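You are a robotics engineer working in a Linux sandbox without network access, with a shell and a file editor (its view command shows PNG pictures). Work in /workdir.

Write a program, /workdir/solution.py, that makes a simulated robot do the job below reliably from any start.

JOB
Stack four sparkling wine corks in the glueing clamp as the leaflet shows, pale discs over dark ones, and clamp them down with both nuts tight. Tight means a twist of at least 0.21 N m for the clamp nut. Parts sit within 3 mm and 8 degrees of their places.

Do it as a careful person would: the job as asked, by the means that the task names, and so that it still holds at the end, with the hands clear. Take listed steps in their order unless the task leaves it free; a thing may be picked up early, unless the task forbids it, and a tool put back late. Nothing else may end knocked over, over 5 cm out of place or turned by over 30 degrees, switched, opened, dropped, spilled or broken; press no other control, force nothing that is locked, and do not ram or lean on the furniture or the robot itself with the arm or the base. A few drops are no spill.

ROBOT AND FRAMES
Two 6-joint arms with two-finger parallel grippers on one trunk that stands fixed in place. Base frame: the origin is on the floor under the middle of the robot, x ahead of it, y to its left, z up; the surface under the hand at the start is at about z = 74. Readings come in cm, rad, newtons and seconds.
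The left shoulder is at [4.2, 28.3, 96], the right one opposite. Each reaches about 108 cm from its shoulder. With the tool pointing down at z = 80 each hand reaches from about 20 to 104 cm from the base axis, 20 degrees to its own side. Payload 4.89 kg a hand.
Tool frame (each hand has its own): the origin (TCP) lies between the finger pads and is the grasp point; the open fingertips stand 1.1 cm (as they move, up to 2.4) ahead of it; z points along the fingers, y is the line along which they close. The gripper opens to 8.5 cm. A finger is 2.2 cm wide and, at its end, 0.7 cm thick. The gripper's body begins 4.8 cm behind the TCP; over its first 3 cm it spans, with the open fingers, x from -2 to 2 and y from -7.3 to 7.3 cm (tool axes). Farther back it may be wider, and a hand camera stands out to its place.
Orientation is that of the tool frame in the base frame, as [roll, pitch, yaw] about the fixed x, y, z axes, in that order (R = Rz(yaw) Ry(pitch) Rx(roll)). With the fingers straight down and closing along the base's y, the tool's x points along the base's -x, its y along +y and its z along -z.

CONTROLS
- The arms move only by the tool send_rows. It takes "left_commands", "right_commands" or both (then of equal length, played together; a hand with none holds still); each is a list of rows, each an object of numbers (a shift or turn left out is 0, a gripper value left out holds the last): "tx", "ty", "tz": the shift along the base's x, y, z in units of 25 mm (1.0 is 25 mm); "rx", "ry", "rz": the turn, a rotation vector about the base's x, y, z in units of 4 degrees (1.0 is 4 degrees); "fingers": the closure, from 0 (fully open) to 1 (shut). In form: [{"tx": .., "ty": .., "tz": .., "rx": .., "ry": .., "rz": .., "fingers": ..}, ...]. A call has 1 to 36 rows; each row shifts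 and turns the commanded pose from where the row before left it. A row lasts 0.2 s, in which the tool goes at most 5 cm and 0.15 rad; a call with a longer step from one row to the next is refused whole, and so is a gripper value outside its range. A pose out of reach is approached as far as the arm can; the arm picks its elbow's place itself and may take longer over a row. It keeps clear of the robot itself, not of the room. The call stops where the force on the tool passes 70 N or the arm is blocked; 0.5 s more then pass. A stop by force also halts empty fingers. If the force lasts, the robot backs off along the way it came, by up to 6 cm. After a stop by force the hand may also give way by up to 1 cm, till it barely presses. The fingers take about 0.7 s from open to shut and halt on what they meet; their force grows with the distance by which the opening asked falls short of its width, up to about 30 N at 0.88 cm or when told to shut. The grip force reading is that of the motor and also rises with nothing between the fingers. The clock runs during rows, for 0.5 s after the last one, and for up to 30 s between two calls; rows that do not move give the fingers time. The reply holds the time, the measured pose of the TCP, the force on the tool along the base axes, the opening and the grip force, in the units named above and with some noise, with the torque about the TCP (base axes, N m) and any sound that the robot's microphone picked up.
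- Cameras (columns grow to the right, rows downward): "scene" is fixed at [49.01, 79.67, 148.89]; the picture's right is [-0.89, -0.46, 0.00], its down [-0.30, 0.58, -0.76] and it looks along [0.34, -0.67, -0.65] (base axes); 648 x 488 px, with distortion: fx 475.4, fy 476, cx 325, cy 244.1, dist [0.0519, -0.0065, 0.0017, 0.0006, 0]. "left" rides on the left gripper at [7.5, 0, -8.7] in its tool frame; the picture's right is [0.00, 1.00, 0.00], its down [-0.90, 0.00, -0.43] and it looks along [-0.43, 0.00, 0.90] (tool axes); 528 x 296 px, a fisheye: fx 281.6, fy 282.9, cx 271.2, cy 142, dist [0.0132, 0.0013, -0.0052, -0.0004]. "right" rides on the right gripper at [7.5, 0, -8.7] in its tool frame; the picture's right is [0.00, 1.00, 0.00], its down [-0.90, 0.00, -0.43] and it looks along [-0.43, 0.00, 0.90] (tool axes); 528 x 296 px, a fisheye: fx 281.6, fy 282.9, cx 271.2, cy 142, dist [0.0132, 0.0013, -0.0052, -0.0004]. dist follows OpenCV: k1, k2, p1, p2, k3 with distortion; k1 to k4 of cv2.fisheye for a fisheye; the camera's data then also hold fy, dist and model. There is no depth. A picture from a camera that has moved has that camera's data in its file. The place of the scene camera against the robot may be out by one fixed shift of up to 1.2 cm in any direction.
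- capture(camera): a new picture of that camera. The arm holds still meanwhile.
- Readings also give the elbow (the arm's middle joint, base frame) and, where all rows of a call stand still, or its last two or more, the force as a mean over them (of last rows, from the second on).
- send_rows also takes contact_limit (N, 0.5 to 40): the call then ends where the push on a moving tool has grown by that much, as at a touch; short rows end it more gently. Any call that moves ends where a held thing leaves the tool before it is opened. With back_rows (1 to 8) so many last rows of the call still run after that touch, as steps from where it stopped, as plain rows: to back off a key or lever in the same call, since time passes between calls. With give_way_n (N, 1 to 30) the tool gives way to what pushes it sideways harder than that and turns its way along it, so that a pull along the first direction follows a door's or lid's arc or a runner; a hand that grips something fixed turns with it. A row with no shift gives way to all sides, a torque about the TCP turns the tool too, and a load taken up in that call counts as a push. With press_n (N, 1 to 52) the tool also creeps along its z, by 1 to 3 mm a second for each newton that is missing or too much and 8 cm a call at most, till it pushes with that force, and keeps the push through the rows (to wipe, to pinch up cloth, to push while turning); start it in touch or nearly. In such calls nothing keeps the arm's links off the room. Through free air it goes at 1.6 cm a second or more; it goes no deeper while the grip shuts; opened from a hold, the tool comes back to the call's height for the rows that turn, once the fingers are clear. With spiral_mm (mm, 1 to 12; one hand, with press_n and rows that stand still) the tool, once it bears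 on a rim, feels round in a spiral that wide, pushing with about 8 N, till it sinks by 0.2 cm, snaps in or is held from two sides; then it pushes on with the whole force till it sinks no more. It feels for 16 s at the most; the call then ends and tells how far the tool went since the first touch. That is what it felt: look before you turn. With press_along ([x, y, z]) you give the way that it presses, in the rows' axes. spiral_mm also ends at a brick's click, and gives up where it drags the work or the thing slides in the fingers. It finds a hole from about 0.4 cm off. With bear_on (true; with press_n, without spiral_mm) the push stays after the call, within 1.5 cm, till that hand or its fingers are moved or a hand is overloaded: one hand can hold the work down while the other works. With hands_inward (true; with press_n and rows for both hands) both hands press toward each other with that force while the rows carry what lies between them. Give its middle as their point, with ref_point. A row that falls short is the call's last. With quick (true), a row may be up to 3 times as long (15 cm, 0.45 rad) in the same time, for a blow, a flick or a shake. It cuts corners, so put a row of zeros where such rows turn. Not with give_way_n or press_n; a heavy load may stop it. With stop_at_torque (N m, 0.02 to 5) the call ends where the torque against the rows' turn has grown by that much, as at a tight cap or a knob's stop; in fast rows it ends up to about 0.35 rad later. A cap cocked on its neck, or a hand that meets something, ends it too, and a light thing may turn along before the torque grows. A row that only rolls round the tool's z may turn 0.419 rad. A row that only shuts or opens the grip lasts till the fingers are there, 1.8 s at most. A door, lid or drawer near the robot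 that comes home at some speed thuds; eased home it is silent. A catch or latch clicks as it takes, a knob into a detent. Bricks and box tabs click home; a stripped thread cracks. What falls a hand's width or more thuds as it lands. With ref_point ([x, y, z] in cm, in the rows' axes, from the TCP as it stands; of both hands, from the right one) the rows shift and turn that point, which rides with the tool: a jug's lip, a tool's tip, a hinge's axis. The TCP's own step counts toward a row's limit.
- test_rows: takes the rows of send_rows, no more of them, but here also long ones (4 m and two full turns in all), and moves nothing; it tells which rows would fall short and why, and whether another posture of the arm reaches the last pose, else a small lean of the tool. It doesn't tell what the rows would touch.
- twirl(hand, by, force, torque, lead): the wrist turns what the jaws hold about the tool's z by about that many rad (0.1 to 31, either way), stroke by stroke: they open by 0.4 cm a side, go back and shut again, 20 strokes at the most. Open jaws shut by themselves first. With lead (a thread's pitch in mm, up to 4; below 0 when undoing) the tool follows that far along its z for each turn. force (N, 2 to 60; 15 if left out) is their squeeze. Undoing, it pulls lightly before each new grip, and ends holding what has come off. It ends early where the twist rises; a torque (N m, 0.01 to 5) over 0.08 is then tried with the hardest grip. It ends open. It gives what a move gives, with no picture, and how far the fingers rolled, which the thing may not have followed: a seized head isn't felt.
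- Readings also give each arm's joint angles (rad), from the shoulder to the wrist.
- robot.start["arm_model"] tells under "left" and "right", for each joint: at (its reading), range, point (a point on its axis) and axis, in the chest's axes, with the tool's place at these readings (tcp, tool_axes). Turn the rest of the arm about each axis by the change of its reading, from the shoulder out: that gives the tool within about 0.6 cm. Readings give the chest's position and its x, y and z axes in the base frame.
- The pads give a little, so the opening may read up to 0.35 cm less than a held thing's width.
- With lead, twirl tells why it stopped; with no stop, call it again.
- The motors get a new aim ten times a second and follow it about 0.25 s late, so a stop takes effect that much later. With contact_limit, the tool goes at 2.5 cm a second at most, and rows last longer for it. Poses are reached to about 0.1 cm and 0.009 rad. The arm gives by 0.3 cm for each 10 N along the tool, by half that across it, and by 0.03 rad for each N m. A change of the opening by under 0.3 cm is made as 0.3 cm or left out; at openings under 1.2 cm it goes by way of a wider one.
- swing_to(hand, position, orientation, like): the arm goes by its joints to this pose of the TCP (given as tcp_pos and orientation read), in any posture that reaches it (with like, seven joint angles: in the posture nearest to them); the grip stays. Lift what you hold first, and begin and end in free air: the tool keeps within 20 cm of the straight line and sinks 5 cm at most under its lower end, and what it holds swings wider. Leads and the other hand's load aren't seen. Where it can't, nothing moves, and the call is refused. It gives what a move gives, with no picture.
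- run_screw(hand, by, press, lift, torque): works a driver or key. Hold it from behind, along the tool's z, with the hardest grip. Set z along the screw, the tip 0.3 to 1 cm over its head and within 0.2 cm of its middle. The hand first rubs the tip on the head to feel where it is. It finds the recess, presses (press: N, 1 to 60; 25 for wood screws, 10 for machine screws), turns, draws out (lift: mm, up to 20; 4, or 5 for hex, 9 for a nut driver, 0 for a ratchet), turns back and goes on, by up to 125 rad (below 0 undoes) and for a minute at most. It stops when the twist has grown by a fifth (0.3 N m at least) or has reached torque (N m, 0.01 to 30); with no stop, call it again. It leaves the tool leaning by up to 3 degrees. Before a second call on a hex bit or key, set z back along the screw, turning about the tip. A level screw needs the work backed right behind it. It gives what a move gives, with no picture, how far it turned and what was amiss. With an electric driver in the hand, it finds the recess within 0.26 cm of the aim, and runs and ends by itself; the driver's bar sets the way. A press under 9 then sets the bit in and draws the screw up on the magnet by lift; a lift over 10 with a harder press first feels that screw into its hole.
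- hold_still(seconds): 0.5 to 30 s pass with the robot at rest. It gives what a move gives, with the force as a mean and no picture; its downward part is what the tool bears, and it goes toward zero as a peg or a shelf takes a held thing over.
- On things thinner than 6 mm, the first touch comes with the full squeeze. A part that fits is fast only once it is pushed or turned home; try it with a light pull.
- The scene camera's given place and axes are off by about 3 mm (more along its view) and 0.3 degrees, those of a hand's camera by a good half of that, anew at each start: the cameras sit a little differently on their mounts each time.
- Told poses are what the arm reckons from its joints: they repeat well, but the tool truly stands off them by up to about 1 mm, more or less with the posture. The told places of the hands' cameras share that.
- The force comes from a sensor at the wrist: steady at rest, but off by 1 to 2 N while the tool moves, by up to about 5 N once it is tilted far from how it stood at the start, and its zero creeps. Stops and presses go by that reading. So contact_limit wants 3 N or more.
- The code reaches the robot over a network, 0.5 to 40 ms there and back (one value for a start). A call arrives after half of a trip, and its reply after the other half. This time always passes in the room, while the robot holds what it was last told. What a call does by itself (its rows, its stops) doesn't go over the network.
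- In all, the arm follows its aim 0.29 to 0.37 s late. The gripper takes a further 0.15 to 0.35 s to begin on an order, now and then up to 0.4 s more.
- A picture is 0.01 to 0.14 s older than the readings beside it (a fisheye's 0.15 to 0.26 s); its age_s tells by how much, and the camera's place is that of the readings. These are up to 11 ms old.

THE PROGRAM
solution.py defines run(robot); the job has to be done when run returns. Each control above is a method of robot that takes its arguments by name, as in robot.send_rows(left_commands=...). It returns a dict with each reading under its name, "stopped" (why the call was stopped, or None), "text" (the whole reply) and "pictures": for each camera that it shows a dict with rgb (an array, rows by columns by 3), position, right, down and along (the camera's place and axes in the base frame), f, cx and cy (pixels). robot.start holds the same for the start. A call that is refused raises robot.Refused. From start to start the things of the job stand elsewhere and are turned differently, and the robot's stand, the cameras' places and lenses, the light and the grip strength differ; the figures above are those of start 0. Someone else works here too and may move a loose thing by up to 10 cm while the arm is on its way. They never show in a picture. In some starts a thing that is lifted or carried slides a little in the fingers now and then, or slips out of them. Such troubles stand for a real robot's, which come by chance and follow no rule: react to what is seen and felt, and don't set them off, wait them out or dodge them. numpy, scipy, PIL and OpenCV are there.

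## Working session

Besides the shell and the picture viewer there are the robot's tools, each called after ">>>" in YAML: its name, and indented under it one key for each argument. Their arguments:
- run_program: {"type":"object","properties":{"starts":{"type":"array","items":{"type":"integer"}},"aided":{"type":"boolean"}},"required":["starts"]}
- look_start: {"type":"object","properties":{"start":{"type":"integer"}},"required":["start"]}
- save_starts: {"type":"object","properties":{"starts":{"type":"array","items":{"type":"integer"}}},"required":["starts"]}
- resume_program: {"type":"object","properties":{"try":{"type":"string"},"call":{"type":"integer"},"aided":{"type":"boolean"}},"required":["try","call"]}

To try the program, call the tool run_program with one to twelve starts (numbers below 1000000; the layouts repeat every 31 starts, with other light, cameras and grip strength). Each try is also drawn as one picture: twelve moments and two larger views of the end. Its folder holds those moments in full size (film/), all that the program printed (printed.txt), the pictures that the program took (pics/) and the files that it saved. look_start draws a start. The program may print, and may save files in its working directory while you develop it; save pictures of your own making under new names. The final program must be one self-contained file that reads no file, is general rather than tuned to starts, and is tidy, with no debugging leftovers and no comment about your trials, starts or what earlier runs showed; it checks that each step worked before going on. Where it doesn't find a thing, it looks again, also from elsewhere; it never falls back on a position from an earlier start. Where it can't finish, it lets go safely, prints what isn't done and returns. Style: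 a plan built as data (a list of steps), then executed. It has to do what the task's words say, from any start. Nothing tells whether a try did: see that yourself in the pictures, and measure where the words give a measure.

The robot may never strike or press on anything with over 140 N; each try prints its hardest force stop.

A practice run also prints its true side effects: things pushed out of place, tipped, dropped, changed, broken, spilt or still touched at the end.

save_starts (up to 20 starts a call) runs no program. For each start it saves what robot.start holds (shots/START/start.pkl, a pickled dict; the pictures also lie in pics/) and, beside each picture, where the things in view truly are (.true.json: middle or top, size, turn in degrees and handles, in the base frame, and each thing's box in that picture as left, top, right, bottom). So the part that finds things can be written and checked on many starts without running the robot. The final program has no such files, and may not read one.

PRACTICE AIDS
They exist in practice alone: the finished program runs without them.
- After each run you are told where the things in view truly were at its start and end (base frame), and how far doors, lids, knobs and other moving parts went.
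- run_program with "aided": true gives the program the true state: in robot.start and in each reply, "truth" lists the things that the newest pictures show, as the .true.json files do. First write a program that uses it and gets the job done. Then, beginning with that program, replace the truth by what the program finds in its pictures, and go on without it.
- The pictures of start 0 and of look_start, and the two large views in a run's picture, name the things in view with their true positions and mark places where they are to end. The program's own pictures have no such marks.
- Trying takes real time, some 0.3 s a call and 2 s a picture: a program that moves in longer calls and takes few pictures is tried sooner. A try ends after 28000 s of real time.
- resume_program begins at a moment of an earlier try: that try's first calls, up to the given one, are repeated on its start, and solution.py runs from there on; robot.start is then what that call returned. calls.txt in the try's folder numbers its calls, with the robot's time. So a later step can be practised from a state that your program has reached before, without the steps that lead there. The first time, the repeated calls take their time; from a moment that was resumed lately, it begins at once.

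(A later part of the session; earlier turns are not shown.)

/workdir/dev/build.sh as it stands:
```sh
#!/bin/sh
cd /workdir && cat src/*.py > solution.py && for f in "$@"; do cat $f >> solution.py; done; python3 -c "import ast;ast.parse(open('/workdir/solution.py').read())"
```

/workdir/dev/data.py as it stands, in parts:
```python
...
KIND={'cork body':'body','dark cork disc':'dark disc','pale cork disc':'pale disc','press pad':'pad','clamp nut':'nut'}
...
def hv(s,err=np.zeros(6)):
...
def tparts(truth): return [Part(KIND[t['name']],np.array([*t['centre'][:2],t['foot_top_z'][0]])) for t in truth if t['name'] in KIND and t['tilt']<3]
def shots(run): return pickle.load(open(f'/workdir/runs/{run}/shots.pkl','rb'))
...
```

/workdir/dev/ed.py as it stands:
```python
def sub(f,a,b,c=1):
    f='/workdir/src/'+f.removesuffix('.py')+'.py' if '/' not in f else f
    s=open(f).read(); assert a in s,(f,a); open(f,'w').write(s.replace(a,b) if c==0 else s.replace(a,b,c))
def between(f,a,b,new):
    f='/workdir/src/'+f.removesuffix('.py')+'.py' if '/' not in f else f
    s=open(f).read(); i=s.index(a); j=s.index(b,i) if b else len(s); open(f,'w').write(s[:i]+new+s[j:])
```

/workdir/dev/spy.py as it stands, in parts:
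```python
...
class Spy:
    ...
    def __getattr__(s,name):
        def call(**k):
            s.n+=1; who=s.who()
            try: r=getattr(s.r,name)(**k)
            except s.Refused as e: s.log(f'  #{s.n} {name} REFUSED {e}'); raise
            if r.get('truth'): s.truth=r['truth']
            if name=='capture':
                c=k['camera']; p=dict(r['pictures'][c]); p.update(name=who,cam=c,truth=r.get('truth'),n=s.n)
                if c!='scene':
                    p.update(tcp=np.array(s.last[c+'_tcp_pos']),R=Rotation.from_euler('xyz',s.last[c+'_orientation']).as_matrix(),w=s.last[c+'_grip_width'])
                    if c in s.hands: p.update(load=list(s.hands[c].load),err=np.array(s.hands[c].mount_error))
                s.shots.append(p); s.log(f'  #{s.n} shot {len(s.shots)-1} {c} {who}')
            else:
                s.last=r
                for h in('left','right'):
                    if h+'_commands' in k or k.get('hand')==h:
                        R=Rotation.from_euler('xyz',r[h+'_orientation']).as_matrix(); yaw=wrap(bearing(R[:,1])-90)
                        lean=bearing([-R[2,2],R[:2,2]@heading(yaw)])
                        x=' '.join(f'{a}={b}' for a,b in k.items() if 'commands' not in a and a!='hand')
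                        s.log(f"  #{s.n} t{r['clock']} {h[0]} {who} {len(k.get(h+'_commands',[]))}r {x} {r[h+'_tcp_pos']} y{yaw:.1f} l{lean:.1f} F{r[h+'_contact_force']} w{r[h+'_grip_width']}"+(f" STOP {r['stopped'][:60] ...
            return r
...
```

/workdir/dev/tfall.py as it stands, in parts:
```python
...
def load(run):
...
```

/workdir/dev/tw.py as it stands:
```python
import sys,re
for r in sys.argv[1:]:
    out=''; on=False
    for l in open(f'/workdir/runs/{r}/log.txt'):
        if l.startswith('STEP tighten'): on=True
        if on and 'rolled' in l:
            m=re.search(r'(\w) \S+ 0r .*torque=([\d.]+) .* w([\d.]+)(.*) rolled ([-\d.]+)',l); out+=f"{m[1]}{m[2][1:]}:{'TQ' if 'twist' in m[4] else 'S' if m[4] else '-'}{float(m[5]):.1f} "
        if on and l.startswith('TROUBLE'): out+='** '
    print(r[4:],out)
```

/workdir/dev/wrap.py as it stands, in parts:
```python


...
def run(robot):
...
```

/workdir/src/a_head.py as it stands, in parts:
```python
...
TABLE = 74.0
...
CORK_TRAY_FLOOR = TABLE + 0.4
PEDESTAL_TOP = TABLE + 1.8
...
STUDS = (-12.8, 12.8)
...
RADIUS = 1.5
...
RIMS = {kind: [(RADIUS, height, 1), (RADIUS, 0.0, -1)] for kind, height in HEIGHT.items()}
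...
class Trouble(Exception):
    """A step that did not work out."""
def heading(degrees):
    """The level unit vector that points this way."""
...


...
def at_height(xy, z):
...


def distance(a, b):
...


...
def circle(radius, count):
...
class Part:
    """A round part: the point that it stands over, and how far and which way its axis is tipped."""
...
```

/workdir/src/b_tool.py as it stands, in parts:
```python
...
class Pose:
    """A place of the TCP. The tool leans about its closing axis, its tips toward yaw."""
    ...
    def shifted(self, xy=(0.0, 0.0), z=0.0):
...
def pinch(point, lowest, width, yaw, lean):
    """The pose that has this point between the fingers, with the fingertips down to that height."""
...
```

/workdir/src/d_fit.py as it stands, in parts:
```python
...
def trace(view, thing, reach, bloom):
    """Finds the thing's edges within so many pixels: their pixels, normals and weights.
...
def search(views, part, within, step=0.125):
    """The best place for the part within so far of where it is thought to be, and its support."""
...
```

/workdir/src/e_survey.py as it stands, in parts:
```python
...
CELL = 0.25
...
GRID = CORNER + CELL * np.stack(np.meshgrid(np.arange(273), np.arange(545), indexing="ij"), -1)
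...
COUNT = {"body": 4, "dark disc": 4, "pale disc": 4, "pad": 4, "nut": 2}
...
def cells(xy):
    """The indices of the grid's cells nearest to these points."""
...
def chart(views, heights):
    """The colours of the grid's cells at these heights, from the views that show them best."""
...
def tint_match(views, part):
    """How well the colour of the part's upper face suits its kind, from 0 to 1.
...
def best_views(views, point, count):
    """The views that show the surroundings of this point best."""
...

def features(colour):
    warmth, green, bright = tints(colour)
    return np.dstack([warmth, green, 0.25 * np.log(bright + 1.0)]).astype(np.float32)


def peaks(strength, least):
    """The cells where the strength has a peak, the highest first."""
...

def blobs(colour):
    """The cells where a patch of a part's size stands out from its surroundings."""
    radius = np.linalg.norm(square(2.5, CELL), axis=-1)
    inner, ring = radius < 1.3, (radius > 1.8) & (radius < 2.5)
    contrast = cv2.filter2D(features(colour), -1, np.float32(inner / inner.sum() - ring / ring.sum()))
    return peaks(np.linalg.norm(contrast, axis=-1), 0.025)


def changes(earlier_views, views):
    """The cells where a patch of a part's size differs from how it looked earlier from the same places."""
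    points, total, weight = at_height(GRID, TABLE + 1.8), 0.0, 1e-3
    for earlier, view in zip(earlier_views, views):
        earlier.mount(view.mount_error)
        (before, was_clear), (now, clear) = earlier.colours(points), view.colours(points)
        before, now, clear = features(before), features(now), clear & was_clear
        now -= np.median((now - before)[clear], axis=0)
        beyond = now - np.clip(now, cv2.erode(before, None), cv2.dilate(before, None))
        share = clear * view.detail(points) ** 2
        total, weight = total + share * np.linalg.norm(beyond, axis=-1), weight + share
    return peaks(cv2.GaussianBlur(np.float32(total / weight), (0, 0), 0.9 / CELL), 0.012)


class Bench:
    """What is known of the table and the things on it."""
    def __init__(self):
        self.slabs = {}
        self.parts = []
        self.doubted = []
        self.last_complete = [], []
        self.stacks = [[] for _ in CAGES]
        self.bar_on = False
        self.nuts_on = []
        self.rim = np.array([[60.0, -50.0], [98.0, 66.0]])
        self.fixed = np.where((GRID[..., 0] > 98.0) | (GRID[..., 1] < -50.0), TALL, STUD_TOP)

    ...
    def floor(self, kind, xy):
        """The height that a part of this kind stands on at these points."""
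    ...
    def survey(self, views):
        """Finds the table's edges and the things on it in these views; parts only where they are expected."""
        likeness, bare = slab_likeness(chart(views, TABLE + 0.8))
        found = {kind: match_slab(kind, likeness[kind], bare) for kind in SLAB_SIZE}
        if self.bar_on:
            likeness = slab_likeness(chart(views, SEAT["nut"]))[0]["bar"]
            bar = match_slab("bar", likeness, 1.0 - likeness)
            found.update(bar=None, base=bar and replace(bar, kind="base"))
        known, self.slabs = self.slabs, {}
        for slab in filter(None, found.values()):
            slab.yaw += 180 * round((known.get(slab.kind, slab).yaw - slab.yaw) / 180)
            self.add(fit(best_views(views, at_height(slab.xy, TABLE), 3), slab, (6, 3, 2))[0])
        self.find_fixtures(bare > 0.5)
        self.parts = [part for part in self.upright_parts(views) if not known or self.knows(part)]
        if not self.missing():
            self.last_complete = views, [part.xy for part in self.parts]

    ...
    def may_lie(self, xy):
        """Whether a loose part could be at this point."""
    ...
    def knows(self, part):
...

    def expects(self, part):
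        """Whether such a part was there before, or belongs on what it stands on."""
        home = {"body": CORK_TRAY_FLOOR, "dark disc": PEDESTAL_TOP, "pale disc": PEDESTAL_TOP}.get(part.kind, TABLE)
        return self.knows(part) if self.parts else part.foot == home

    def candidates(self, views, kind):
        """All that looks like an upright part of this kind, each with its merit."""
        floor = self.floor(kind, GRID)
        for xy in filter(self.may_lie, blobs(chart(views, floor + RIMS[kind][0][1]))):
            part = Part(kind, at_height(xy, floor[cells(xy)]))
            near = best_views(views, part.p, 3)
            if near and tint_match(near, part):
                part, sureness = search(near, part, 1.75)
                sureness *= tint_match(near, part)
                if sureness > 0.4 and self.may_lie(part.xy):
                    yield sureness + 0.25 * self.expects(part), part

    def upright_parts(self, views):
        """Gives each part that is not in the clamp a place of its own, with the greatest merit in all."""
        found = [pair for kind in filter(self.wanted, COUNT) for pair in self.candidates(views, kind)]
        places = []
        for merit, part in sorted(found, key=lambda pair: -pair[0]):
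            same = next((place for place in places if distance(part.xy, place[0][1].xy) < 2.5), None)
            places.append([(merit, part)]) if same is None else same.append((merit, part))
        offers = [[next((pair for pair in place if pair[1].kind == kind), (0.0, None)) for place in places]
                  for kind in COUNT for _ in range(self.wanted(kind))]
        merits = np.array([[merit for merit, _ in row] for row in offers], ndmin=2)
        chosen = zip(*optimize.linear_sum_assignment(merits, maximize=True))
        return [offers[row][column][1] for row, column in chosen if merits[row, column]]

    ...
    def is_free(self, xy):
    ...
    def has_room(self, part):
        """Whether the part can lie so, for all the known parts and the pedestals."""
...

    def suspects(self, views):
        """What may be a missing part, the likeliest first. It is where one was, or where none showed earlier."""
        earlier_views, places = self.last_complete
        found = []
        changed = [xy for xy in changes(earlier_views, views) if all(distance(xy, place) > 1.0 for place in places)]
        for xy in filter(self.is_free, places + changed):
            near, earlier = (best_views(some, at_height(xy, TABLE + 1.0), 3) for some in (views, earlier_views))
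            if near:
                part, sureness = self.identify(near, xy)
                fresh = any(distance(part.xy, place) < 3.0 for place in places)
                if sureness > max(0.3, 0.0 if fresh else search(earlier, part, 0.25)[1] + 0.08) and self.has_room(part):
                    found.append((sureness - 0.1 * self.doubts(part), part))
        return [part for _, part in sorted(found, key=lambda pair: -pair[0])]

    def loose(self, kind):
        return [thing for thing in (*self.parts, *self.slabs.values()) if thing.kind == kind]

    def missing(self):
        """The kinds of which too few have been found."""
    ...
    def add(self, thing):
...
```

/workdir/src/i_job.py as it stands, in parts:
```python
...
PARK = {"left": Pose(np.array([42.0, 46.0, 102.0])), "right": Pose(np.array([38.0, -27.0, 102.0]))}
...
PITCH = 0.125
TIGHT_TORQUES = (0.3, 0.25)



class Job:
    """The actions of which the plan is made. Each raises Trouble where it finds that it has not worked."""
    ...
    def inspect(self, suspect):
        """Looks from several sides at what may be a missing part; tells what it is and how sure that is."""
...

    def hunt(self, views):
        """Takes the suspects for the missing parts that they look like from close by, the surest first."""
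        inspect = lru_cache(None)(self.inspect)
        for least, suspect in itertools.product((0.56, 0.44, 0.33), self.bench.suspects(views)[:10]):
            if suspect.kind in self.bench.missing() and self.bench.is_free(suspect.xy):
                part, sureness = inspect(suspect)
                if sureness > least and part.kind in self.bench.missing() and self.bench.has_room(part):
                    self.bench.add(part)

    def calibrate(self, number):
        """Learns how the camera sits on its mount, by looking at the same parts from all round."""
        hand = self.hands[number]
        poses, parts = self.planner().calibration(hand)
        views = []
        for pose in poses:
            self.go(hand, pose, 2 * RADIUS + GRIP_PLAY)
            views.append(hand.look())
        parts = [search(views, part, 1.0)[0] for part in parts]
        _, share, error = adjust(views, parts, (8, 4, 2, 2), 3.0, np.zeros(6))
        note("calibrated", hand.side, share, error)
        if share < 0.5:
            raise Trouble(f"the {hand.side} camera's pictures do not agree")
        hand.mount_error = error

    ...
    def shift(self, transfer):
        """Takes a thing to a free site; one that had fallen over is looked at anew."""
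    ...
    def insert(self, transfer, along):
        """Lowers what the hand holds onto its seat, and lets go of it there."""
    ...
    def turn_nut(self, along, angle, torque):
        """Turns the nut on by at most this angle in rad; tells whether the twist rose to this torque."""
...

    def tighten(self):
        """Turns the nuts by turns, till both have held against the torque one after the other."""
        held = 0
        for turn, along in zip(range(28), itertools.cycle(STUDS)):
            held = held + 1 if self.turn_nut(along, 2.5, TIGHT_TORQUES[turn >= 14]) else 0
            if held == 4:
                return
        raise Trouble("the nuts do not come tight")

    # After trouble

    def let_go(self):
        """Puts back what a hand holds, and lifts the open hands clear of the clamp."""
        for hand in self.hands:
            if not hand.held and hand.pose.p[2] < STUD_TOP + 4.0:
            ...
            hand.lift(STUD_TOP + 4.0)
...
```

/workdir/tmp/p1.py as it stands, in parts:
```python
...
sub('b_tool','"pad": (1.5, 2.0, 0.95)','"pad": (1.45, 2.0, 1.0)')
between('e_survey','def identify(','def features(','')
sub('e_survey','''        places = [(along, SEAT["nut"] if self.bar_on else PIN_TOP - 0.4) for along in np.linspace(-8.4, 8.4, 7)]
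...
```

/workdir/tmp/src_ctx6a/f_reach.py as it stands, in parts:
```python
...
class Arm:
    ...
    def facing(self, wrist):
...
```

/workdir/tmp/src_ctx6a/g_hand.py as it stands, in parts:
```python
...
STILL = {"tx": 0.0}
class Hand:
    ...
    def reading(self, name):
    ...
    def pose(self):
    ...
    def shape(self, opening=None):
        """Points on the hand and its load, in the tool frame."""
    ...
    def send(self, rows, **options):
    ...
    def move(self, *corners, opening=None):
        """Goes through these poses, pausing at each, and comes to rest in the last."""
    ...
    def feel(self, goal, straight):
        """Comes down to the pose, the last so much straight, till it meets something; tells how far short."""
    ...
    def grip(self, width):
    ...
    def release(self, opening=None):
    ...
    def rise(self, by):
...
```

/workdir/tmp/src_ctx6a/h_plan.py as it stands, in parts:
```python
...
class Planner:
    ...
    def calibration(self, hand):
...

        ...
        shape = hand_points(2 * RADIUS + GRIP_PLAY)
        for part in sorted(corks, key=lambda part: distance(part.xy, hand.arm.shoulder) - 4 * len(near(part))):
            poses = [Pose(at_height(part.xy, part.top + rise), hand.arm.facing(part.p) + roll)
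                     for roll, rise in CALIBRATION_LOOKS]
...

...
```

```bash
cd /workdir && sed -i "/LASTOFF/d" src/d_fit.py && sh dev/build.sh dev/spy.py dev/wrap.py && cat > dev/tsurvey.py <<'E'
import sys; sys.path.insert(0,'dev')
from data import *
from multiprocessing import Pool
import os
def truths(run,S):
    T=[]; n=int(run.split('start')[1])%31
    L=[t for s in S[:7] for t in s.get('truth') or []]
    for f in glob.glob(f'shots/{n}/pics/*.true.json') if int(run.split('start')[1])<31 else []:
        j=json.load(open(f)); L+=j if isinstance(j,list) else j.get('things',[])
    for t in L:
        if t['name'] in KIND and 'centre' in t and all(distance(t['centre'],q.xy)>1 for q in T): T+=tparts([t])
    return T
def one(run):
    S=shots(run)[:7]
    if len(S)<7 or any('survey' not in s['name'] for s in S): return None
    V=[hv(s) for s in S]; b=Bench(); t0=time.time(); b.survey(V); dt=time.time()-t0; T=truths(run,S); got=b.parts; b.parts=[]
    out=f'{run:12} {dt:.0f}s '; stats={}
    for kind in COUNT:
        C=[(m,p) for m,p in b.candidates(V,kind)]; mine=[t for t in T if t.kind==kind]
        best=[max([m for m,p in C if distance(p.xy,t.xy)<.8],default=0) for t in mine]
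        known=T+(got if len(mine)<COUNT[kind] else [])
        false=[m for m,p in C if all(distance(p.xy,t.xy)>2.5 for t in known)]
        g=sorted(max([m for m,p in C if distance(p.xy,t.xy)<.3],default=0) for t in got if t.kind==kind)
        out+=f"{kind[:4]} {len(mine)} {min(best+g,default=0):.2f}/{max(false,default=0):.2f}({len(false)}) "
    miss=[(t.kind,t.xy) for t in T if not any(p.kind==t.kind and distance(p.xy,t.xy)<.8 for p in got)]
    b.parts=got
    return out+(f'MISS {miss}' if miss else '')+(f'LACK {b.missing()}' if b.missing() else '')
if __name__=='__main__':
    runs=sys.argv[1:] or sorted(r[5:] for r in glob.glob('runs/0[2-9]*') if os.path.exists(r+'/shots.pkl'))
    with Pool(2) as P:
        for r in P.imap(one,runs):
            if r: print(r,flush=True)
E
head -c 600 shots/9/pics/*scene.true.json; time OMP_NUM_THREADS=1 python3 dev/tsurvey.py
```

```text
{"time_s": 0.0, "things": [{"name": "clamp base", "centre": [79.6, 7.2, 79.5], "size": [30.0, 8.0, 11.0], "yaw": -177.0, "tilt": 0, "foot_top_z": [74.0, 85.0], "box": [269, 226, 409, 310]}, {"name": "cork body", "centre": [86.1, 40.8, 76.2], "size": [3.0, 3.0, 3.6], "yaw": -72.0, "tilt": 0, "foot_top_z": [74.4, 78.0], "box": [219, 357, 237, 383]}, {"name": "dark cork disc", "centre": [81.6, -16.7, 76.1], "size": [3.0, 3.0, 0.6], "yaw": -106.0, "tilt": 0, "foot_top_z": [75.8, 76.4], "box": [365, 211, 377, 220]}, {"name": "pale cork disc", "centre": [75.5, -14.9, 76.1], "size": [3.0, 3.0, 0.6], 020_start13  8s body 4 0.97/0.42(1) dark 4 1.07/0.44(2) pale 4 1.17/0.73(1) pad 3 0.84/0.00(0) nut 0 1.04/0.00(0) 
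020_start14  8s body 4 1.00/0.42(2) dark 4 1.08/0.49(2) pale 4 1.17/0.78(1) pad 3 1.01/0.00(0) nut 0 1.06/0.00(0) 
020_start15  9s body 4 0.88/0.40(1) dark 4 1.08/0.45(3) pale 4 1.17/0.70(1) pad 3 0.87/0.00(0) nut 0 1.11/0.00(0) 
020_start16  8s body 4 0.94/0.42(1) dark 4 1.08/0.57(3) pale 4 1.14/0.79(1) pad 3 0.89/0.00(0) nut 0 1.10/0.00(0) 
020_start19  8s body 4 0.00/0.48(2) dark 4 1.07/0.46(3) pale 4 1.15/0.64(1) pad 3 0.83/0.00(0) nut 0 1.09/0.43(1) MISS [('body', array([78.3, 47.1]))]
020_start2   9s body 4 0.94/0.45(2) dark 4 1.08/0.59(4) pale 4 1.18/0.50(1) pad 3 0.91/0.66(1) nut 0 1.05/0.00(0) 
020_start23  8s body 4 0.94/0.42(3) dark 4 1.08/0.60(3) pale 4 1.15/0.54(1) pad 3 0.84/0.66(1) nut 0 1.06/0.00(0) 
020_start26  9s body 4 0.95/0.00(0) dark 4 1.09/0.52(3) pale 4 1.16/0.70(1) pad 3 0.91/0.00(0) nut 0 0.95/0.00(0) 
020_start27  9s body 4 0.93/0.42(2) dark 4 1.02/0.58(4) pale 4 1.12/0.51(1) pad 3 0.83/0.67(1) nut 0 1.09/0.00(0) 
020_start29  8s body 4 0.90/0.43(2) dark 4 1.10/0.41(2) pale 4 1.17/0.75(1) pad 3 0.97/0.00(0) nut 0 1.13/0.00(0) 
020_start7   8s body 4 0.91/0.42(1) dark 4 1.06/0.48(2) pale 4 1.14/0.61(2) pad 3 0.92/0.00(0) nut 0 1.10/0.00(0) 
020_start8   8s body 4 0.96/0.00(0) dark 4 1.08/0.45(2) pale 4 1.18/0.64(1) pad 3 0.86/0.00(0) nut 0 1.06/0.49(2) 
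022_start17  8s body 4 0.92/0.46(3) dark 4 1.07/0.58(4) pale 4 1.18/0.63(1) pad 3 0.95/0.00(0) nut 0 1.09/0.00(0) 
022_start18  8s body 4 0.94/0.47(1) dark 4 1.07/0.47(2) pale 4 1.17/0.75(1) pad 3 0.94/0.70(1) nut 0 1.05/0.00(0) 
022_start20  9s body 4 0.98/0.44(1) dark 4 1.07/0.43(2) pale 4 1.17/0.55(1) pad 3 0.88/0.00(0) nut 0 1.07/0.00(0) 
022_start22  8s body 4 0.92/0.48(2) dark 4 1.10/0.46(2) pale 4 1.16/0.74(1) pad 3 0.89/0.00(0) nut 0 1.09/0.00(0) 
022_start25  9s body 4 0.00/0.46(2) dark 4 1.08/0.47(4) pale 4 1.18/0.75(1) pad 3 0.88/0.00(0) nut 0 1.11/0.00(0) MISS [('body', array([75., 40.]))]
022_start3   8s body 4 0.94/0.43(3) dark 4 1.07/0.43(2) pale 4 1.18/0.69(1) pad 3 0.89/0.00(0) nut 0 1.10/0.00(0) 
023_start17  8s body 4 0.92/0.47(4) dark 4 1.08/0.58(4) pale 4 1.17/0.65(1) pad 3 0.96/0.00(0) nut 0 1.09/0.00(0) 
023_start18  7s body 4 0.94/0.00(0) dark 4 1.08/0.47(2) pale 4 1.18/0.76(1) pad 3 0.97/0.69(1) nut 0 1.06/0.00(0) 
023_start20  9s body 4 0.98/0.00(0) dark 4 1.07/0.44(2) pale 4 1.15/0.55(1) pad 3 0.86/0.00(0) nut 0 1.06/0.00(0) 
023_start25  10s body 4 0.00/0.46(3) dark 4 1.08/0.47(3) pale 4 1.18/0.75(1) pad 3 0.87/0.68(1) nut 0 1.11/0.00(0) MISS [('body', array([75., 40.]))]
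023_start4   9s body 4 0.90/0.46(2) dark 4 1.05/0.43(2) pale 4 1.18/0.70(1) pad 3 0.90/0.00(0) nut 0 1.11/0.00(0) 
023_start5   9s body 4 1.01/0.40(1) dark 4 1.00/0.59(3) pale 4 1.18/0.67(1) pad 3 0.89/0.00(0) nut 0 1.00/0.00(0) 
024_start17  9s body 4 0.95/0.44(3) dark 4 1.07/0.59(3) pale 4 1.17/0.65(1) pad 3 0.92/0.00(0) nut 0 1.08/0.00(0) 
024_start18  9s body 4 0.94/0.00(0) dark 4 1.08/0.47(2) pale 4 1.18/0.76(1) pad 3 0.96/0.69(1) nut 0 1.06/0.00(0) 
024_start20  9s body 4 0.97/0.41(1) dark 4 1.08/0.43(2) pale 4 1.17/0.59(1) pad 3 0.86/0.00(0) nut 0 1.05/0.00(0) 
024_start23  9s body 4 0.96/0.43(1) dark 4 1.07/0.52(2) pale 4 1.15/0.55(1) pad 3 0.84/0.00(0) nut 0 1.06/0.00(0) 
024_start29  8s body 4 0.91/0.42(4) dark 4 1.10/0.43(2) pale 4 1.16/0.70(1) pad 3 0.97/0.66(1) nut 0 1.13/0.00(0) 
024_start8   9s body 4 0.96/0.45(1) dark 4 1.08/0.45(2) pale 4 1.18/0.64(1) pad 3 0.85/0.00(0) nut 0 1.06/0.48(1) 
025_start0   9s body 4 0.90/0.40(1) dark 4 1.08/0.45(2) pale 4 1.17/0.67(2) pad 3 0.84/0.00(0) nut 0 1.10/0.00(0) 
025_start1   10s body 4 0.95/0.00(0) dark 4 1.03/0.40(1) pale 4 1.15/0.65(1) pad 3 0.92/0.00(0) nut 0 1.04/0.00(0) 
025_start10  9s body 4 0.68/0.43(3) dark 4 1.08/0.44(1) pale 4 1.18/0.69(1) pad 3 0.88/0.00(0) nut 0 1.08/0.00(0) 
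025_start11  9s body 4 0.96/0.43(3) dark 4 1.07/0.51(2) pale 4 1.15/0.59(1) pad 3 0.88/0.00(0) nut 0 1.07/0.00(0) 
025_start12  9s body 4 0.93/0.42(1) dark 4 1.05/0.44(2) pale 4 1.14/0.72(1) pad 3 0.91/0.00(0) nut 0 1.09/0.00(0) 
025_start2   10s body 4 0.95/0.45(2) dark 4 1.08/0.47(2) pale 4 1.17/0.52(1) pad 3 0.93/0.67(1) nut 0 1.04/0.00(0) 
025_start3   8s body 4 0.93/0.44(3) dark 4 1.07/0.43(2) pale 4 1.18/0.66(1) pad 3 0.89/0.00(0) nut 0 1.11/0.00(0) 
025_start4   9s body 4 0.90/0.41(1) dark 4 1.05/0.43(2) pale 4 1.18/0.74(1) pad 3 0.92/0.00(0) nut 0 1.11/0.00(0) 
025_start5   9s body 4 1.01/0.00(0) dark 4 1.00/0.43(2) pale 4 1.07/0.67(1) pad 3 0.82/0.00(0) nut 0 1.01/0.00(0) 
025_start6   9s body 4 0.96/0.43(1) dark 4 1.09/0.43(2) pale 4 1.18/0.48(1) pad 3 0.90/0.00(0) nut 0 1.09/0.00(0) 
025_start7   9s body 4 0.90/0.42(2) dark 4 1.07/0.51(2) pale 4 1.15/0.61(2) pad 3 0.92/0.00(0) nut 0 1.10/0.00(0) 
025_start9   9s body 4 0.00/0.48(3) dark 4 1.08/0.41(1) pale 4 1.18/0.64(1) pad 3 0.89/0.00(0) nut 0 1.11/0.00(0) MISS [('body', array([77.4, 45.5]))]
real	5m49.423s
user	11m14.701s
sys	0m9.456s
```

```bash
cd /workdir && cat > tmp/t6.py <<'E'
import sys; sys.path.insert(0,'dev')
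from tsurvey import *
def ringscore(colour):
    tone=np.sqrt(colour+10.0)
    slopes=np.stack([cv2.Sobel(tone,cv2.CV_32F,i,1-i,scale=1/8) for i in (0,1)],-1)
    total=0.0
    for out in circle(1.0,16):
        across,along=(np.linalg.norm(slopes@np.float32(w),axis=-1) for w in (out,out[::-1]*[1,-1]))
        st=np.maximum(across-along,0)
        total=total+ndimage.shift(st/(st+.15),-RADIUS/CELL*out,order=1)
    return np.float32(total/16)
def one(run):
    S=shots(run)[:7]; V=[hv(s) for s in S]; b=Bench(); 
    b.upright_parts=lambda v:[]; b.survey(V); T=truths(run,S); out=f'{run:12} '
    for kind in COUNT:
        fl=b.floor(kind,GRID); sc=ringscore(chart(V,fl+RIMS[kind][0][1])); P=[xy for xy in peaks(sc,.2) if b.may_lie(xy)]
        r=[min([(distance(xy,t.xy),i,sc[cells(xy)]) for i,xy in enumerate(P)]) for t in T if t.kind==kind]
        out+=f"{kind[:4]} n{len(P)} "+(f"d{max(x[0] for x in r):.2f} rank{max(x[1] for x in r)} s{min(x[2] for x in r):.2f} | " if r else '')
    return out
if __name__=='__main__':
    with Pool(2) as P:
        for r in P.imap(one,['025_start9','025_start10','020_start19','022_start25','020_start13','020_start27','025_start5','024_start23','025_start0','020_start15']): print(r,flush=True)
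E
time OMP_NUM_THREADS=1 python3 tmp/t6.py
```

```text
025_start9   body n461 d0.25 rank9 s0.77 | dark n430 d0.36 rank9 s0.85 | pale n430 d0.30 rank3 s0.92 | pad n410 d0.20 rank13 s0.76 | nut n406 
025_start10  body n510 d0.28 rank12 s0.73 | dark n455 d0.40 rank12 s0.87 | pale n455 d0.43 rank3 s0.92 | pad n450 d0.25 rank21 s0.66 | nut n441 
020_start19  body n509 d0.16 rank13 s0.76 | dark n478 d0.51 rank9 s0.85 | pale n478 d0.30 rank3 s0.93 | pad n467 d0.25 rank13 s0.71 | nut n461 
022_start25  body n475 d0.35 rank17 s0.68 | dark n447 d0.51 rank11 s0.86 | pale n447 d0.40 rank3 s0.93 | pad n432 d0.94 rank19 s0.66 | nut n430 
020_start13  body n512 d0.30 rank12 s0.76 | dark n480 d0.43 rank9 s0.85 | pale n480 d0.32 rank8 s0.85 | pad n472 d0.67 rank14 s0.69 | nut n467 
020_start27  body n461 d0.36 rank16 s0.68 | dark n412 d0.32 rank10 s0.86 | pale n412 d0.32 rank3 s0.93 | pad n389 d0.54 rank13 s0.72 | nut n393 
025_start5   body n500 d0.32 rank8 s0.81 | dark n452 d0.68 rank9 s0.84 | pale n452 d0.79 rank11 s0.81 | pad n445 d0.64 rank23 s0.59 | nut n445 
024_start23  body n480 d0.32 rank14 s0.74 | dark n437 d0.40 rank11 s0.87 | pale n437 d0.47 rank4 s0.93 | pad n433 d0.34 rank12 s0.85 | nut n443 
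025_start0   body n449 d0.21 rank11 s0.71 | dark n420 d0.53 rank9 s0.87 | pale n420 d0.50 rank5 s0.90 | pad n408 d0.40 rank17 s0.67 | nut n402 
020_start15  body n503 d0.22 rank14 s0.72 | dark n478 d0.50 rank9 s0.86 | pale n478 d0.49 rank3 s0.93 | pad n462 d0.79 rank13 s0.72 | nut n436 
real	0m16.454s
user	0m30.560s
sys	0m1.512s
```

```bash
cd /workdir && cat > tmp/p3.py <<'E'
import sys; sys.path.insert(0,'dev')
from ed import *
between('e_survey','def blobs(','def changes(','''def rings(colours):
    """The cells of a chart round which an edge runs at a part's radius, the clearest first."""
    slopes = np.stack([cv2.Sobel(np.sqrt(colours + 10.0), cv2.CV_32F, i, 1 - i, scale=1 / 8) for i in (0, 1)], -1)
    total = 0.0
    for out in circle(1.0, 16):
        across, along = (np.linalg.norm(slopes @ np.float32(way), axis=-1) for way in (out, out[::-1] * [1, -1]))
        strength = np.maximum(across - along, 0.0)
        total = total + ndimage.shift(strength / (strength + 0.15), -RADIUS / CELL * out, order=1)
    return peaks(total / 16, 0.3)


''')
sub('e_survey','''        self.parts = [part for part in self.upright_parts(views) if not known or self.knows(part)]
''','''        self.likely = [pair for kind in filter(self.wanted, COUNT) for pair in self.candidates(views, kind)]
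        self.parts = self.share_out([(sureness, part) for sureness, part in self.likely
                                     if (self.knows(part) if known else sureness > 0.5 and at_home(part))])
''')
sub('e_survey','''        self.doubted = []
''','''        self.likely = []
        self.doubted = []
''')
between('e_survey','    def expects(self, part):','        places = []\n','''    def candidates(self, views, kind):
        """All that looks like an upright part of this kind, each with how sure that is."""
        floor = self.floor(kind, GRID)
        for xy in itertools.islice(filter(self.may_lie, rings(chart(views, floor + RIMS[kind][0][1]))), 60):
            part = Part(kind, at_height(xy, floor[cells(xy)]))
            near = best_views(views, part.p, 3)
            if near and tint_match(near, part):
                part, sureness = search(near, part, 1.25)
                sureness *= tint_match(near, part)
                if sureness > 0.4 and self.may_lie(part.xy):
                    yield sureness, part

    def share_out(self, found):
        """Gives each part that is not in the clamp a place of its own, with the greatest merit in all."""
''')
sub('e_survey','''def features(colour):''','''def at_home(part):
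    """Whether the part stands on what its kind is laid out on."""
    return part.foot == (PEDESTAL_TOP if "disc" in part.kind else CORK_TRAY_FLOOR if part.kind == "body" else TABLE)


def features(colour):''')
sub('e_survey','''    points, total, weight = at_height(GRID, TABLE + 1.8), 0.0, 1e-3
''','''    points, total, weight = at_height(GRID, TABLE + 1.8), np.zeros(GRID.shape[:2]), 1e-3
''')
between('e_survey','    def suspects(self, views):','        for xy in filter(self.is_free','''    def suspects(self, views):
        """What may be a missing part, the likeliest first.

        It is where one was, or where none showed earlier; if the earlier views may have misled, anywhere.
        """
        earlier_views, places = self.last_complete
        if self.doubted or not earlier_views:
            places = places + [part.xy for _, part in self.likely if part.kind in self.missing()]
        found = []
        changed = [xy for xy in changes(earlier_views, views) if all(distance(xy, place) > 1.0 for place in places)]
''')
sub('e_survey','''    def loose(self, kind):''','''    def admit(self, part):
        if part.kind in self.missing() and self.has_room(part):
            self.add(part)

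    def loose(self, kind):''')
between('i_job','    def hunt(self, views):','    def calibrate(','''    def hunt(self, views):
        """Takes the suspects for the missing parts that they look like from close by, the surest first."""
        found = []
        for suspect in self.bench.suspects(views):
            seen = any(distance(suspect.xy, part.xy) < 1.0 for part, _ in found)
            if len(found) < 8 and not seen and suspect.kind in self.bench.missing() and self.bench.is_free(suspect.xy):
                found.append(self.inspect(suspect))
                if found[-1][1] > 0.56:
                    self.bench.admit(found[-1][0])
        for part, sureness in sorted(found, key=lambda pair: -pair[1]):
            if sureness > 0.36:
                self.bench.admit(part)

''')
sub('h_plan','''        for part in sorted(corks, key=lambda part: distance(part.xy, hand.arm.shoulder) - 4 * len(near(part))):
''','''        corks.sort(key=lambda part: distance(part.xy, hand.arm.shoulder) + 2 * self.whim())
        for part in sorted(corks, key=lambda part: distance(part.xy, hand.arm.shoulder) - 4 * len(near(part))):
''')
between('h_plan','        corks.sort(','            poses = [Pose(at_height(part.xy, part.top','''        costs = {part: distance(part.xy, hand.arm.shoulder) - 4 * len(near(part)) + 2 * self.whim() for part in corks}
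        for part in sorted(corks, key=costs.get):
''')
E
python3 tmp/p3.py && cat > tmp/e14.py <<'E'

def note(*a): pass
def run(robot):
    job=Job(robot); np.set_printoptions(precision=3,suppress=True)
    L,R=job.hands
    R.rise(3); R.move(PARK['right'])
    for h,xy in ((L,(81.62,22.55)),(R,(82.12,-2.92)),(L,(81.62,22.55))):
        for tips,dx in ((84.05,0),(83.85,0),(84.4,0),(84.05,.15)):
            yaw=h.arm.facing(np.array(xy)); p=pinch(at_height(np.array(xy)+dx*heading(yaw),85.),tips,3.0,yaw,0.)
            h.move(p.shifted(z=3),opening=4.1); h.feel(p,2); t0=h.reading('torque')[2]; h.grip(0.); out=f"{h.side} {tips} {dx} w{h.width} g{h.reading('gripper_force')} t0 {t0} {h.reading('torque')[2]}: "
            for k in range(7):
                h.send([dict(rz=-2.0)]*2+[STILL]*2); out+=f"{h.reading('torque')[2]-t0:.2f} "
            print(out,h.reading('contact_force')); h.release(); h.rise(3)
        h.move(h.pose.shifted(z=8),PARK[h.side])
E
sh dev/build.sh tmp/e14.py; sed -n 530,536p runs/025_start11/log.txt | cut -c1-160
```

```text
  #405 t1094.5 r move<touch<gap_under_nut<run_nut_down 3r  [82.09, 0.56, 86.9] y18.0 l0.4 F[0.2, -0.2, 0.3] w0.0
  #406 t1095.7 r move<rise<gap_under_nut<run_nut_down 3r  [82.12, 0.6, 88.48] y18.0 l0.4 F[0.0, 0.2, 0.0] w0.0
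NOTE gap -12.8 85.08 -0.02
STEP tighten both nuts call 406
  #407 t1096.9 r move<travel<go<over_nut 3r  [82.17, -2.96, 88.87] y18.6 l-0.1 F[-0.3, 0.8, -0.5] w4.08
  #408 shot 87 right look<slab_seen<slab_below<over_nut
NOTE slab base 2 0.96 [81.85  9.88] 91.1 [-0.12  0.03]
```

>>> resume_program:
  try: "025_start11"
  call: 406
  aided: true

```text
start 11: the program ran to its end; ended at 1364 s after 149 calls; force stops 0; side effects: none; picture: runs/026_start11/film.png
truly, at the start (base frame, cm): clamp base middle [81.8, 9.9, 79.5], turned -89.0 degrees; cork body middle [86.9, 39.7, 76.2], turned -86.0 degrees; dark cork disc middle [80.9, -12.8, 76.1], turned -104.0 degrees; pale cork disc middle [74.7, -11.3, 76.1], turned -104.0 degrees; press pad middle [100.4, 3.7, 75.2], turned 123.0 degrees; cork body middle [86.4, 46.9, 76.2], turned -86.0 degrees; dark cork disc middle [79.6, -18.3, 76.1], turned -104.0 degrees; pale cork disc middle [73.3, -16.7, 76.1], turned -104.0 degrees; press pad middle [94.6, -20.7, 75.2], turned 65.0 degrees; cork body middle [80.1, 39.3, 76.2], turned -86.0 degrees; dark cork disc middle [78.2, -23.7, 76.1], turned -104.0 degrees; pale cork disc middle [72.0, -22.2, 76.1], turned -104.0 degrees; press pad middle [99.9, 12.0, 75.2], turned -40.0 degrees; cork body middle [79.6, 46.5, 76.2], turned -86.0 degrees; dark cork disc middle [76.9, -29.1, 76.1], turned -104.0 degrees; pale cork disc middle [70.7, -27.6, 76.1], turned -104.0 degrees
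truly, at the end (base frame, cm): clamp base middle [81.8, 9.9, 79.5], turned -89.0 degrees; cork body middle [81.8, 7.2, 77.2], turned -89.0 degrees; dark cork disc middle [81.7, 18.3, 79.3], turned -125.0 degrees; pale cork disc middle [81.7, 18.3, 79.9], turned -106.0 degrees; press pad middle [81.9, 12.7, 81.4], turned 64.0 degrees; cork body middle [81.7, 18.3, 77.2], turned -86.0 degrees; dark cork disc middle [81.8, 12.7, 79.3], turned -156.0 degrees; pale cork disc middle [81.8, 12.7, 79.9], turned -107.0 degrees; press pad middle [81.9, 7.1, 81.3], turned 76.0 degrees; cork body middle [81.9, 1.5, 77.2], turned -87.0 degrees; dark cork disc middle [81.9, 7.1, 79.3], turned -107.0 degrees; pale cork disc middle [81.8, 7.2, 79.9], turned -106.0 degrees; press pad middle [81.7, 18.3, 81.4], turned -109.0 degrees; cork body middle [81.7, 12.7, 77.2], turned -86.0 degrees; dark cork disc middle [81.9, 1.5, 79.3], turned -106.0 degrees; pale cork disc middle [81.9, 1.6, 79.9], turned -105.0 degrees
left 84.05 0 w3.04 g22.8 t0 0.02 0.03: -0.11 0.24 0.03 0.21 0.06 0.20 0.05  [-4.3  0.8  0.6]
left 83.85 0 w2.92 g23.1 t0 0.01 0.03: 0.19 0.06 0.17 0.04 0.20 -0.03 0.18  [-5.5  0.9  0.5]
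left 84.4 0 w3.04 g22.5 t0 0.0 0.05: 0.28 0.03 0.17 0.06 0.19 0.04 0.21  [-7.1  1.4  0.6]
left 84.05 0.15 w3.04 g22.9 t0 0.0 0.0: 0.27 0.07 0.24 0.02 0.19 0.03 0.21  [-7.   1.8  0.2]
right 84.05 0 w3.04 g23.4 t0 0.07 0.05: -0.10 0.23 0.19 0.03 0.22 0.03 0.15  [-5.1 -0.6  0.8]
right 83.85 0 w3.04 g22.7 t0 0.05 0.07: 0.17 0.10 0.18 0.17 0.08 0.20 -0.02  [-5.9  0.1 -0.1]
right 84.4 0 w3.0 g23.2 t0 0.03 0.08: 0.13 0.25 0.11 0.26 0.06 0.25 0.01  [-5.9 -0.7  0.4]
right 84.05 0.15 w2.96 g22.7 t0 0.05 0.11: 0.07 0.23 0.12 0.28 0.09 0.23 0.05  [-7.9 -2.5  0.4]
left 84.05 0 w3.04 g22.8 t0 -0.01 0.0: 0.25 0.06 0.19 0.04 0.18 0.06 0.19  [-5.5  2.6  1.1]
left 83.85 0 w3.04 g22.8 t0 0.01 -0.01: 0.26 0.08 0.23 -0.02 0.16 -0.03 0.19  [-4.6  0.8 -0.3]
left 84.4 0 w3.04 g22.9 t0 -0.01 0.02: 0.26 0.10 0.24 0.06 0.25 0.05 0.20  [-5.8  1.9  1.1]
left 84.05 0.15 w3.04 g22.5 t0 0.0 0.04: 0.27 0.07 0.23 0.08 0.26 0.03 0.22  [-7.4  1.1  0.3]
```

```bash
cd /workdir
grep -n "def rings\|def blobs\|def admit\|def share_out" src/e_survey.py; cat > tmp/p4.py <<'E'
import sys; sys.path.insert(0,'dev')
from ed import *
sub('i_job','''TIGHT_TORQUES = (0.3, 0.25)

''','''
# The twist that is asked of a nut, in N m, by how often it has not been reached. Weak fingers slip at less.
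TIGHT_TORQUES = (0.3, 0.3, 0.3, 0.3, 0.27, 0.25, 0.25, *[0.23] * 6)
''')
between('i_job','    def tighten(self):','    # After trouble','''    def tighten(self):
        """Turns the nuts by turns, till each has twice held against the twist."""
        outcomes = {along: [] for along in STUDS}
        while any(held.count(True) < 2 for held in outcomes.values()):
            for along, held in outcomes.items():
                if held.count(False) == len(TIGHT_TORQUES):
                    raise Trouble("a nut does not come tight")
                if held.count(True) < 3:
                    held.append(self.turn_nut(along, 2.5, TIGHT_TORQUES[held.count(False)]))

''')
sub('dev/tsurvey.py','b.survey(V); dt=time.time()-t0; T=truths(run,S); got=b.parts; b.parts=[]','b.survey(V); dt=time.time()-t0; T=truths(run,S); got=b.parts')
sub('dev/tsurvey.py','C=[(m,p) for m,p in b.candidates(V,kind)]','C=[(m,p) for m,p in b.likely if p.kind==kind]')
sub('dev/tsurvey.py','false=[m for m,p in C if all(distance(p.xy,t.xy)>2.5 for t in known)]','false=[m for m,p in C if at_home(p) and all(distance(p.xy,t.xy)>2.5 for t in T+got)]')
E
python3 tmp/p4.py && sh dev/build.sh dev/spy.py dev/wrap.py && time OMP_NUM_THREADS=1 python3 dev/tsurvey.py
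```

```text
101:def rings(colours):
232:    def share_out(self, found):
292:    def admit(self, part):
020_start13  4s body 4 0.72/0.00(0) dark 4 0.82/0.00(0) pale 4 0.92/0.00(0) pad 3 0.58/0.00(0) nut 0 0.79/0.00(0) 
020_start14  4s body 4 0.75/0.00(0) dark 4 0.83/0.00(0) pale 4 0.92/0.00(0) pad 3 0.76/0.00(0) nut 0 0.81/0.00(0) 
020_start15  4s body 4 0.69/0.00(0) dark 4 0.83/0.00(0) pale 4 0.92/0.00(0) pad 3 0.62/0.00(0) nut 0 0.86/0.00(0) 
020_start16  4s body 4 0.69/0.00(0) dark 4 0.83/0.00(0) pale 4 0.89/0.00(0) pad 3 0.64/0.00(0) nut 0 0.85/0.00(0) 
020_start19  4s body 4 0.65/0.00(0) dark 4 0.82/0.00(0) pale 4 0.90/0.00(0) pad 3 0.58/0.00(0) nut 0 0.84/0.00(0) 
020_start2   4s body 4 0.69/0.00(0) dark 4 0.83/0.00(0) pale 4 0.93/0.00(0) pad 3 0.66/0.00(0) nut 0 0.80/0.00(0) 
020_start23  4s body 4 0.71/0.00(0) dark 4 0.83/0.00(0) pale 4 0.90/0.00(0) pad 3 0.59/0.00(0) nut 0 0.81/0.00(0) 
020_start26  5s body 4 0.70/0.00(0) dark 4 0.84/0.00(0) pale 4 0.91/0.00(0) pad 3 0.66/0.00(0) nut 0 0.83/0.00(0) 
020_start27  4s body 4 0.68/0.00(0) dark 4 0.77/0.00(0) pale 4 0.87/0.00(0) pad 3 0.58/0.00(0) nut 0 0.84/0.00(0) 
020_start29  4s body 4 0.59/0.00(0) dark 4 0.85/0.00(0) pale 4 0.92/0.00(0) pad 3 0.72/0.00(0) nut 0 0.88/0.00(0) 
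020_start7   5s body 4 0.65/0.00(0) dark 4 0.81/0.00(0) pale 4 0.89/0.00(0) pad 3 0.67/0.00(0) nut 0 0.85/0.00(0) 
020_start8   4s body 4 0.71/0.00(0) dark 4 0.83/0.00(0) pale 4 0.93/0.00(0) pad 3 0.61/0.00(0) nut 0 0.80/0.00(0) 
022_start17  5s body 4 0.67/0.00(0) dark 4 0.82/0.00(0) pale 4 0.93/0.00(0) pad 3 0.70/0.00(0) nut 0 0.84/0.00(0) 
022_start18  4s body 4 0.71/0.00(0) dark 4 0.82/0.00(0) pale 4 0.92/0.00(0) pad 3 0.69/0.00(0) nut 0 0.80/0.00(0) 
022_start20  5s body 4 0.73/0.00(0) dark 4 0.82/0.00(0) pale 4 0.92/0.00(0) pad 3 0.63/0.00(0) nut 0 0.82/0.00(0) 
022_start22  5s body 4 0.67/0.00(0) dark 4 0.85/0.00(0) pale 4 0.91/0.00(0) pad 3 0.64/0.00(0) nut 0 0.84/0.00(0) 
022_start25  4s body 4 0.61/0.00(0) dark 4 0.83/0.00(0) pale 4 0.93/0.00(0) pad 3 0.64/0.00(0) nut 0 0.86/0.00(0) 
022_start3   4s body 4 0.69/0.00(0) dark 4 0.82/0.00(0) pale 4 0.93/0.00(0) pad 3 0.64/0.00(0) nut 0 0.85/0.00(0) 
023_start17  4s body 4 0.67/0.00(0) dark 4 0.83/0.00(0) pale 4 0.92/0.00(0) pad 3 0.71/0.00(0) nut 0 0.84/0.00(0) 
023_start18  4s body 4 0.71/0.00(0) dark 4 0.83/0.00(0) pale 4 0.93/0.00(0) pad 3 0.72/0.00(0) nut 0 0.81/0.00(0) 
023_start20  5s body 4 0.73/0.00(0) dark 4 0.82/0.00(0) pale 4 0.92/0.00(0) pad 3 0.61/0.00(0) nut 0 0.81/0.00(0) 
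023_start25  5s body 4 0.58/0.00(0) dark 4 0.83/0.00(0) pale 4 0.93/0.00(0) pad 3 0.62/0.00(0) nut 0 0.86/0.00(0) 
023_start4   5s body 4 0.68/0.00(0) dark 4 0.80/0.00(0) pale 4 0.93/0.00(0) pad 3 0.65/0.00(0) nut 0 0.86/0.00(0) 
023_start5   5s body 4 0.76/0.00(0) dark 4 0.75/0.00(0) pale 4 0.84/0.00(0) pad 3 0.64/0.00(0) nut 0 0.75/0.00(0) 
024_start17  5s body 4 0.70/0.00(0) dark 4 0.82/0.00(0) pale 4 0.92/0.00(0) pad 3 0.67/0.00(0) nut 0 0.83/0.00(0) 
024_start18  4s body 4 0.71/0.00(0) dark 4 0.83/0.00(0) pale 4 0.93/0.00(0) pad 3 0.71/0.00(0) nut 0 0.81/0.00(0) 
024_start20  5s body 4 0.72/0.00(0) dark 4 0.83/0.00(0) pale 4 0.92/0.00(0) pad 3 0.61/0.00(0) nut 0 0.80/0.00(0) 
024_start23  5s body 4 0.68/0.00(0) dark 4 0.82/0.00(0) pale 4 0.90/0.00(0) pad 3 0.59/0.00(0) nut 0 0.81/0.00(0) 
024_start29  5s body 4 0.56/0.00(0) dark 4 0.85/0.00(0) pale 4 0.91/0.00(0) pad 3 0.72/0.00(0) nut 0 0.88/0.00(0) 
024_start8   5s body 4 0.71/0.00(0) dark 4 0.83/0.00(0) pale 4 0.93/0.00(0) pad 3 0.60/0.00(0) nut 0 0.81/0.00(0) 
025_start0   5s body 4 0.67/0.00(0) dark 4 0.83/0.00(0) pale 4 0.92/0.00(0) pad 3 0.59/0.00(0) nut 0 0.79/0.00(0) 
025_start1   5s body 4 0.70/0.00(0) dark 4 0.78/0.00(0) pale 4 0.90/0.00(0) pad 3 0.67/0.00(0) nut 0 0.79/0.00(0) 
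025_start10  4s body 4 0.63/0.00(0) dark 4 0.82/0.00(0) pale 4 0.93/0.00(0) pad 3 0.63/0.00(0) nut 0 0.83/0.00(0) 
025_start11  5s body 4 0.71/0.00(0) dark 4 0.82/0.00(0) pale 4 0.90/0.00(0) pad 3 0.62/0.00(0) nut 0 0.82/0.00(0) 
025_start12  5s body 4 0.68/0.00(0) dark 4 0.80/0.00(0) pale 4 0.89/0.00(0) pad 3 0.66/0.00(0) nut 0 0.84/0.00(0) 
025_start2   5s body 4 0.70/0.00(0) dark 4 0.83/0.00(0) pale 4 0.92/0.00(0) pad 3 0.68/0.00(0) nut 0 0.79/0.00(0) 
025_start3   5s body 4 0.68/0.00(0) dark 4 0.82/0.00(0) pale 4 0.93/0.00(0) pad 3 0.64/0.00(0) nut 0 0.86/0.00(0) 
025_start4   5s body 4 0.68/0.00(0) dark 4 0.80/0.00(0) pale 4 0.93/0.00(0) pad 3 0.67/0.00(0) nut 0 0.86/0.00(0) 
025_start5   5s body 4 0.76/0.00(0) dark 4 0.75/0.00(0) pale 4 0.83/0.00(0) pad 3 0.64/0.00(0) nut 0 0.76/0.00(0) 
025_start6   5s body 4 0.71/0.00(0) dark 4 0.84/0.00(0) pale 4 0.93/0.00(0) pad 3 0.65/0.00(0) nut 0 0.84/0.00(0) 
025_start7   5s body 4 0.66/0.00(0) dark 4 0.82/0.00(0) pale 4 0.90/0.00(0) pad 3 0.67/0.00(0) nut 0 0.85/0.00(0) 
025_start9   5s body 4 0.72/0.00(0) dark 4 0.83/0.00(0) pale 4 0.93/0.00(0) pad 3 0.64/0.00(0) nut 0 0.88/0.00(0) 
real	1m36.796s
user	3m4.635s
sys	0m5.963s
```

```bash
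cd /workdir && python3 - <<'E'
import sys; sys.path.insert(0,'dev')
from ed import *
sub('e_survey','''        self.parts = self.share_out([(sureness, part) for sureness, part in self.likely
                                     if (self.knows(part) if known else sureness > 0.5 and at_home(part))])
''','''        trusted = self.knows if known else at_home
        self.parts = self.share_out([(sureness, part) for sureness, part in self.likely if trusted(part)])
''')
sub('dev/spy.py',''' w{r[h+'_grip_width']}"+''',''' g{r[h+'_gripper_force']} w{r[h+'_grip_width']}"+''')
E
sh dev/build.sh dev/spy.py dev/wrap.py && python3 -c "import solution"
```

```text
(no output)
```

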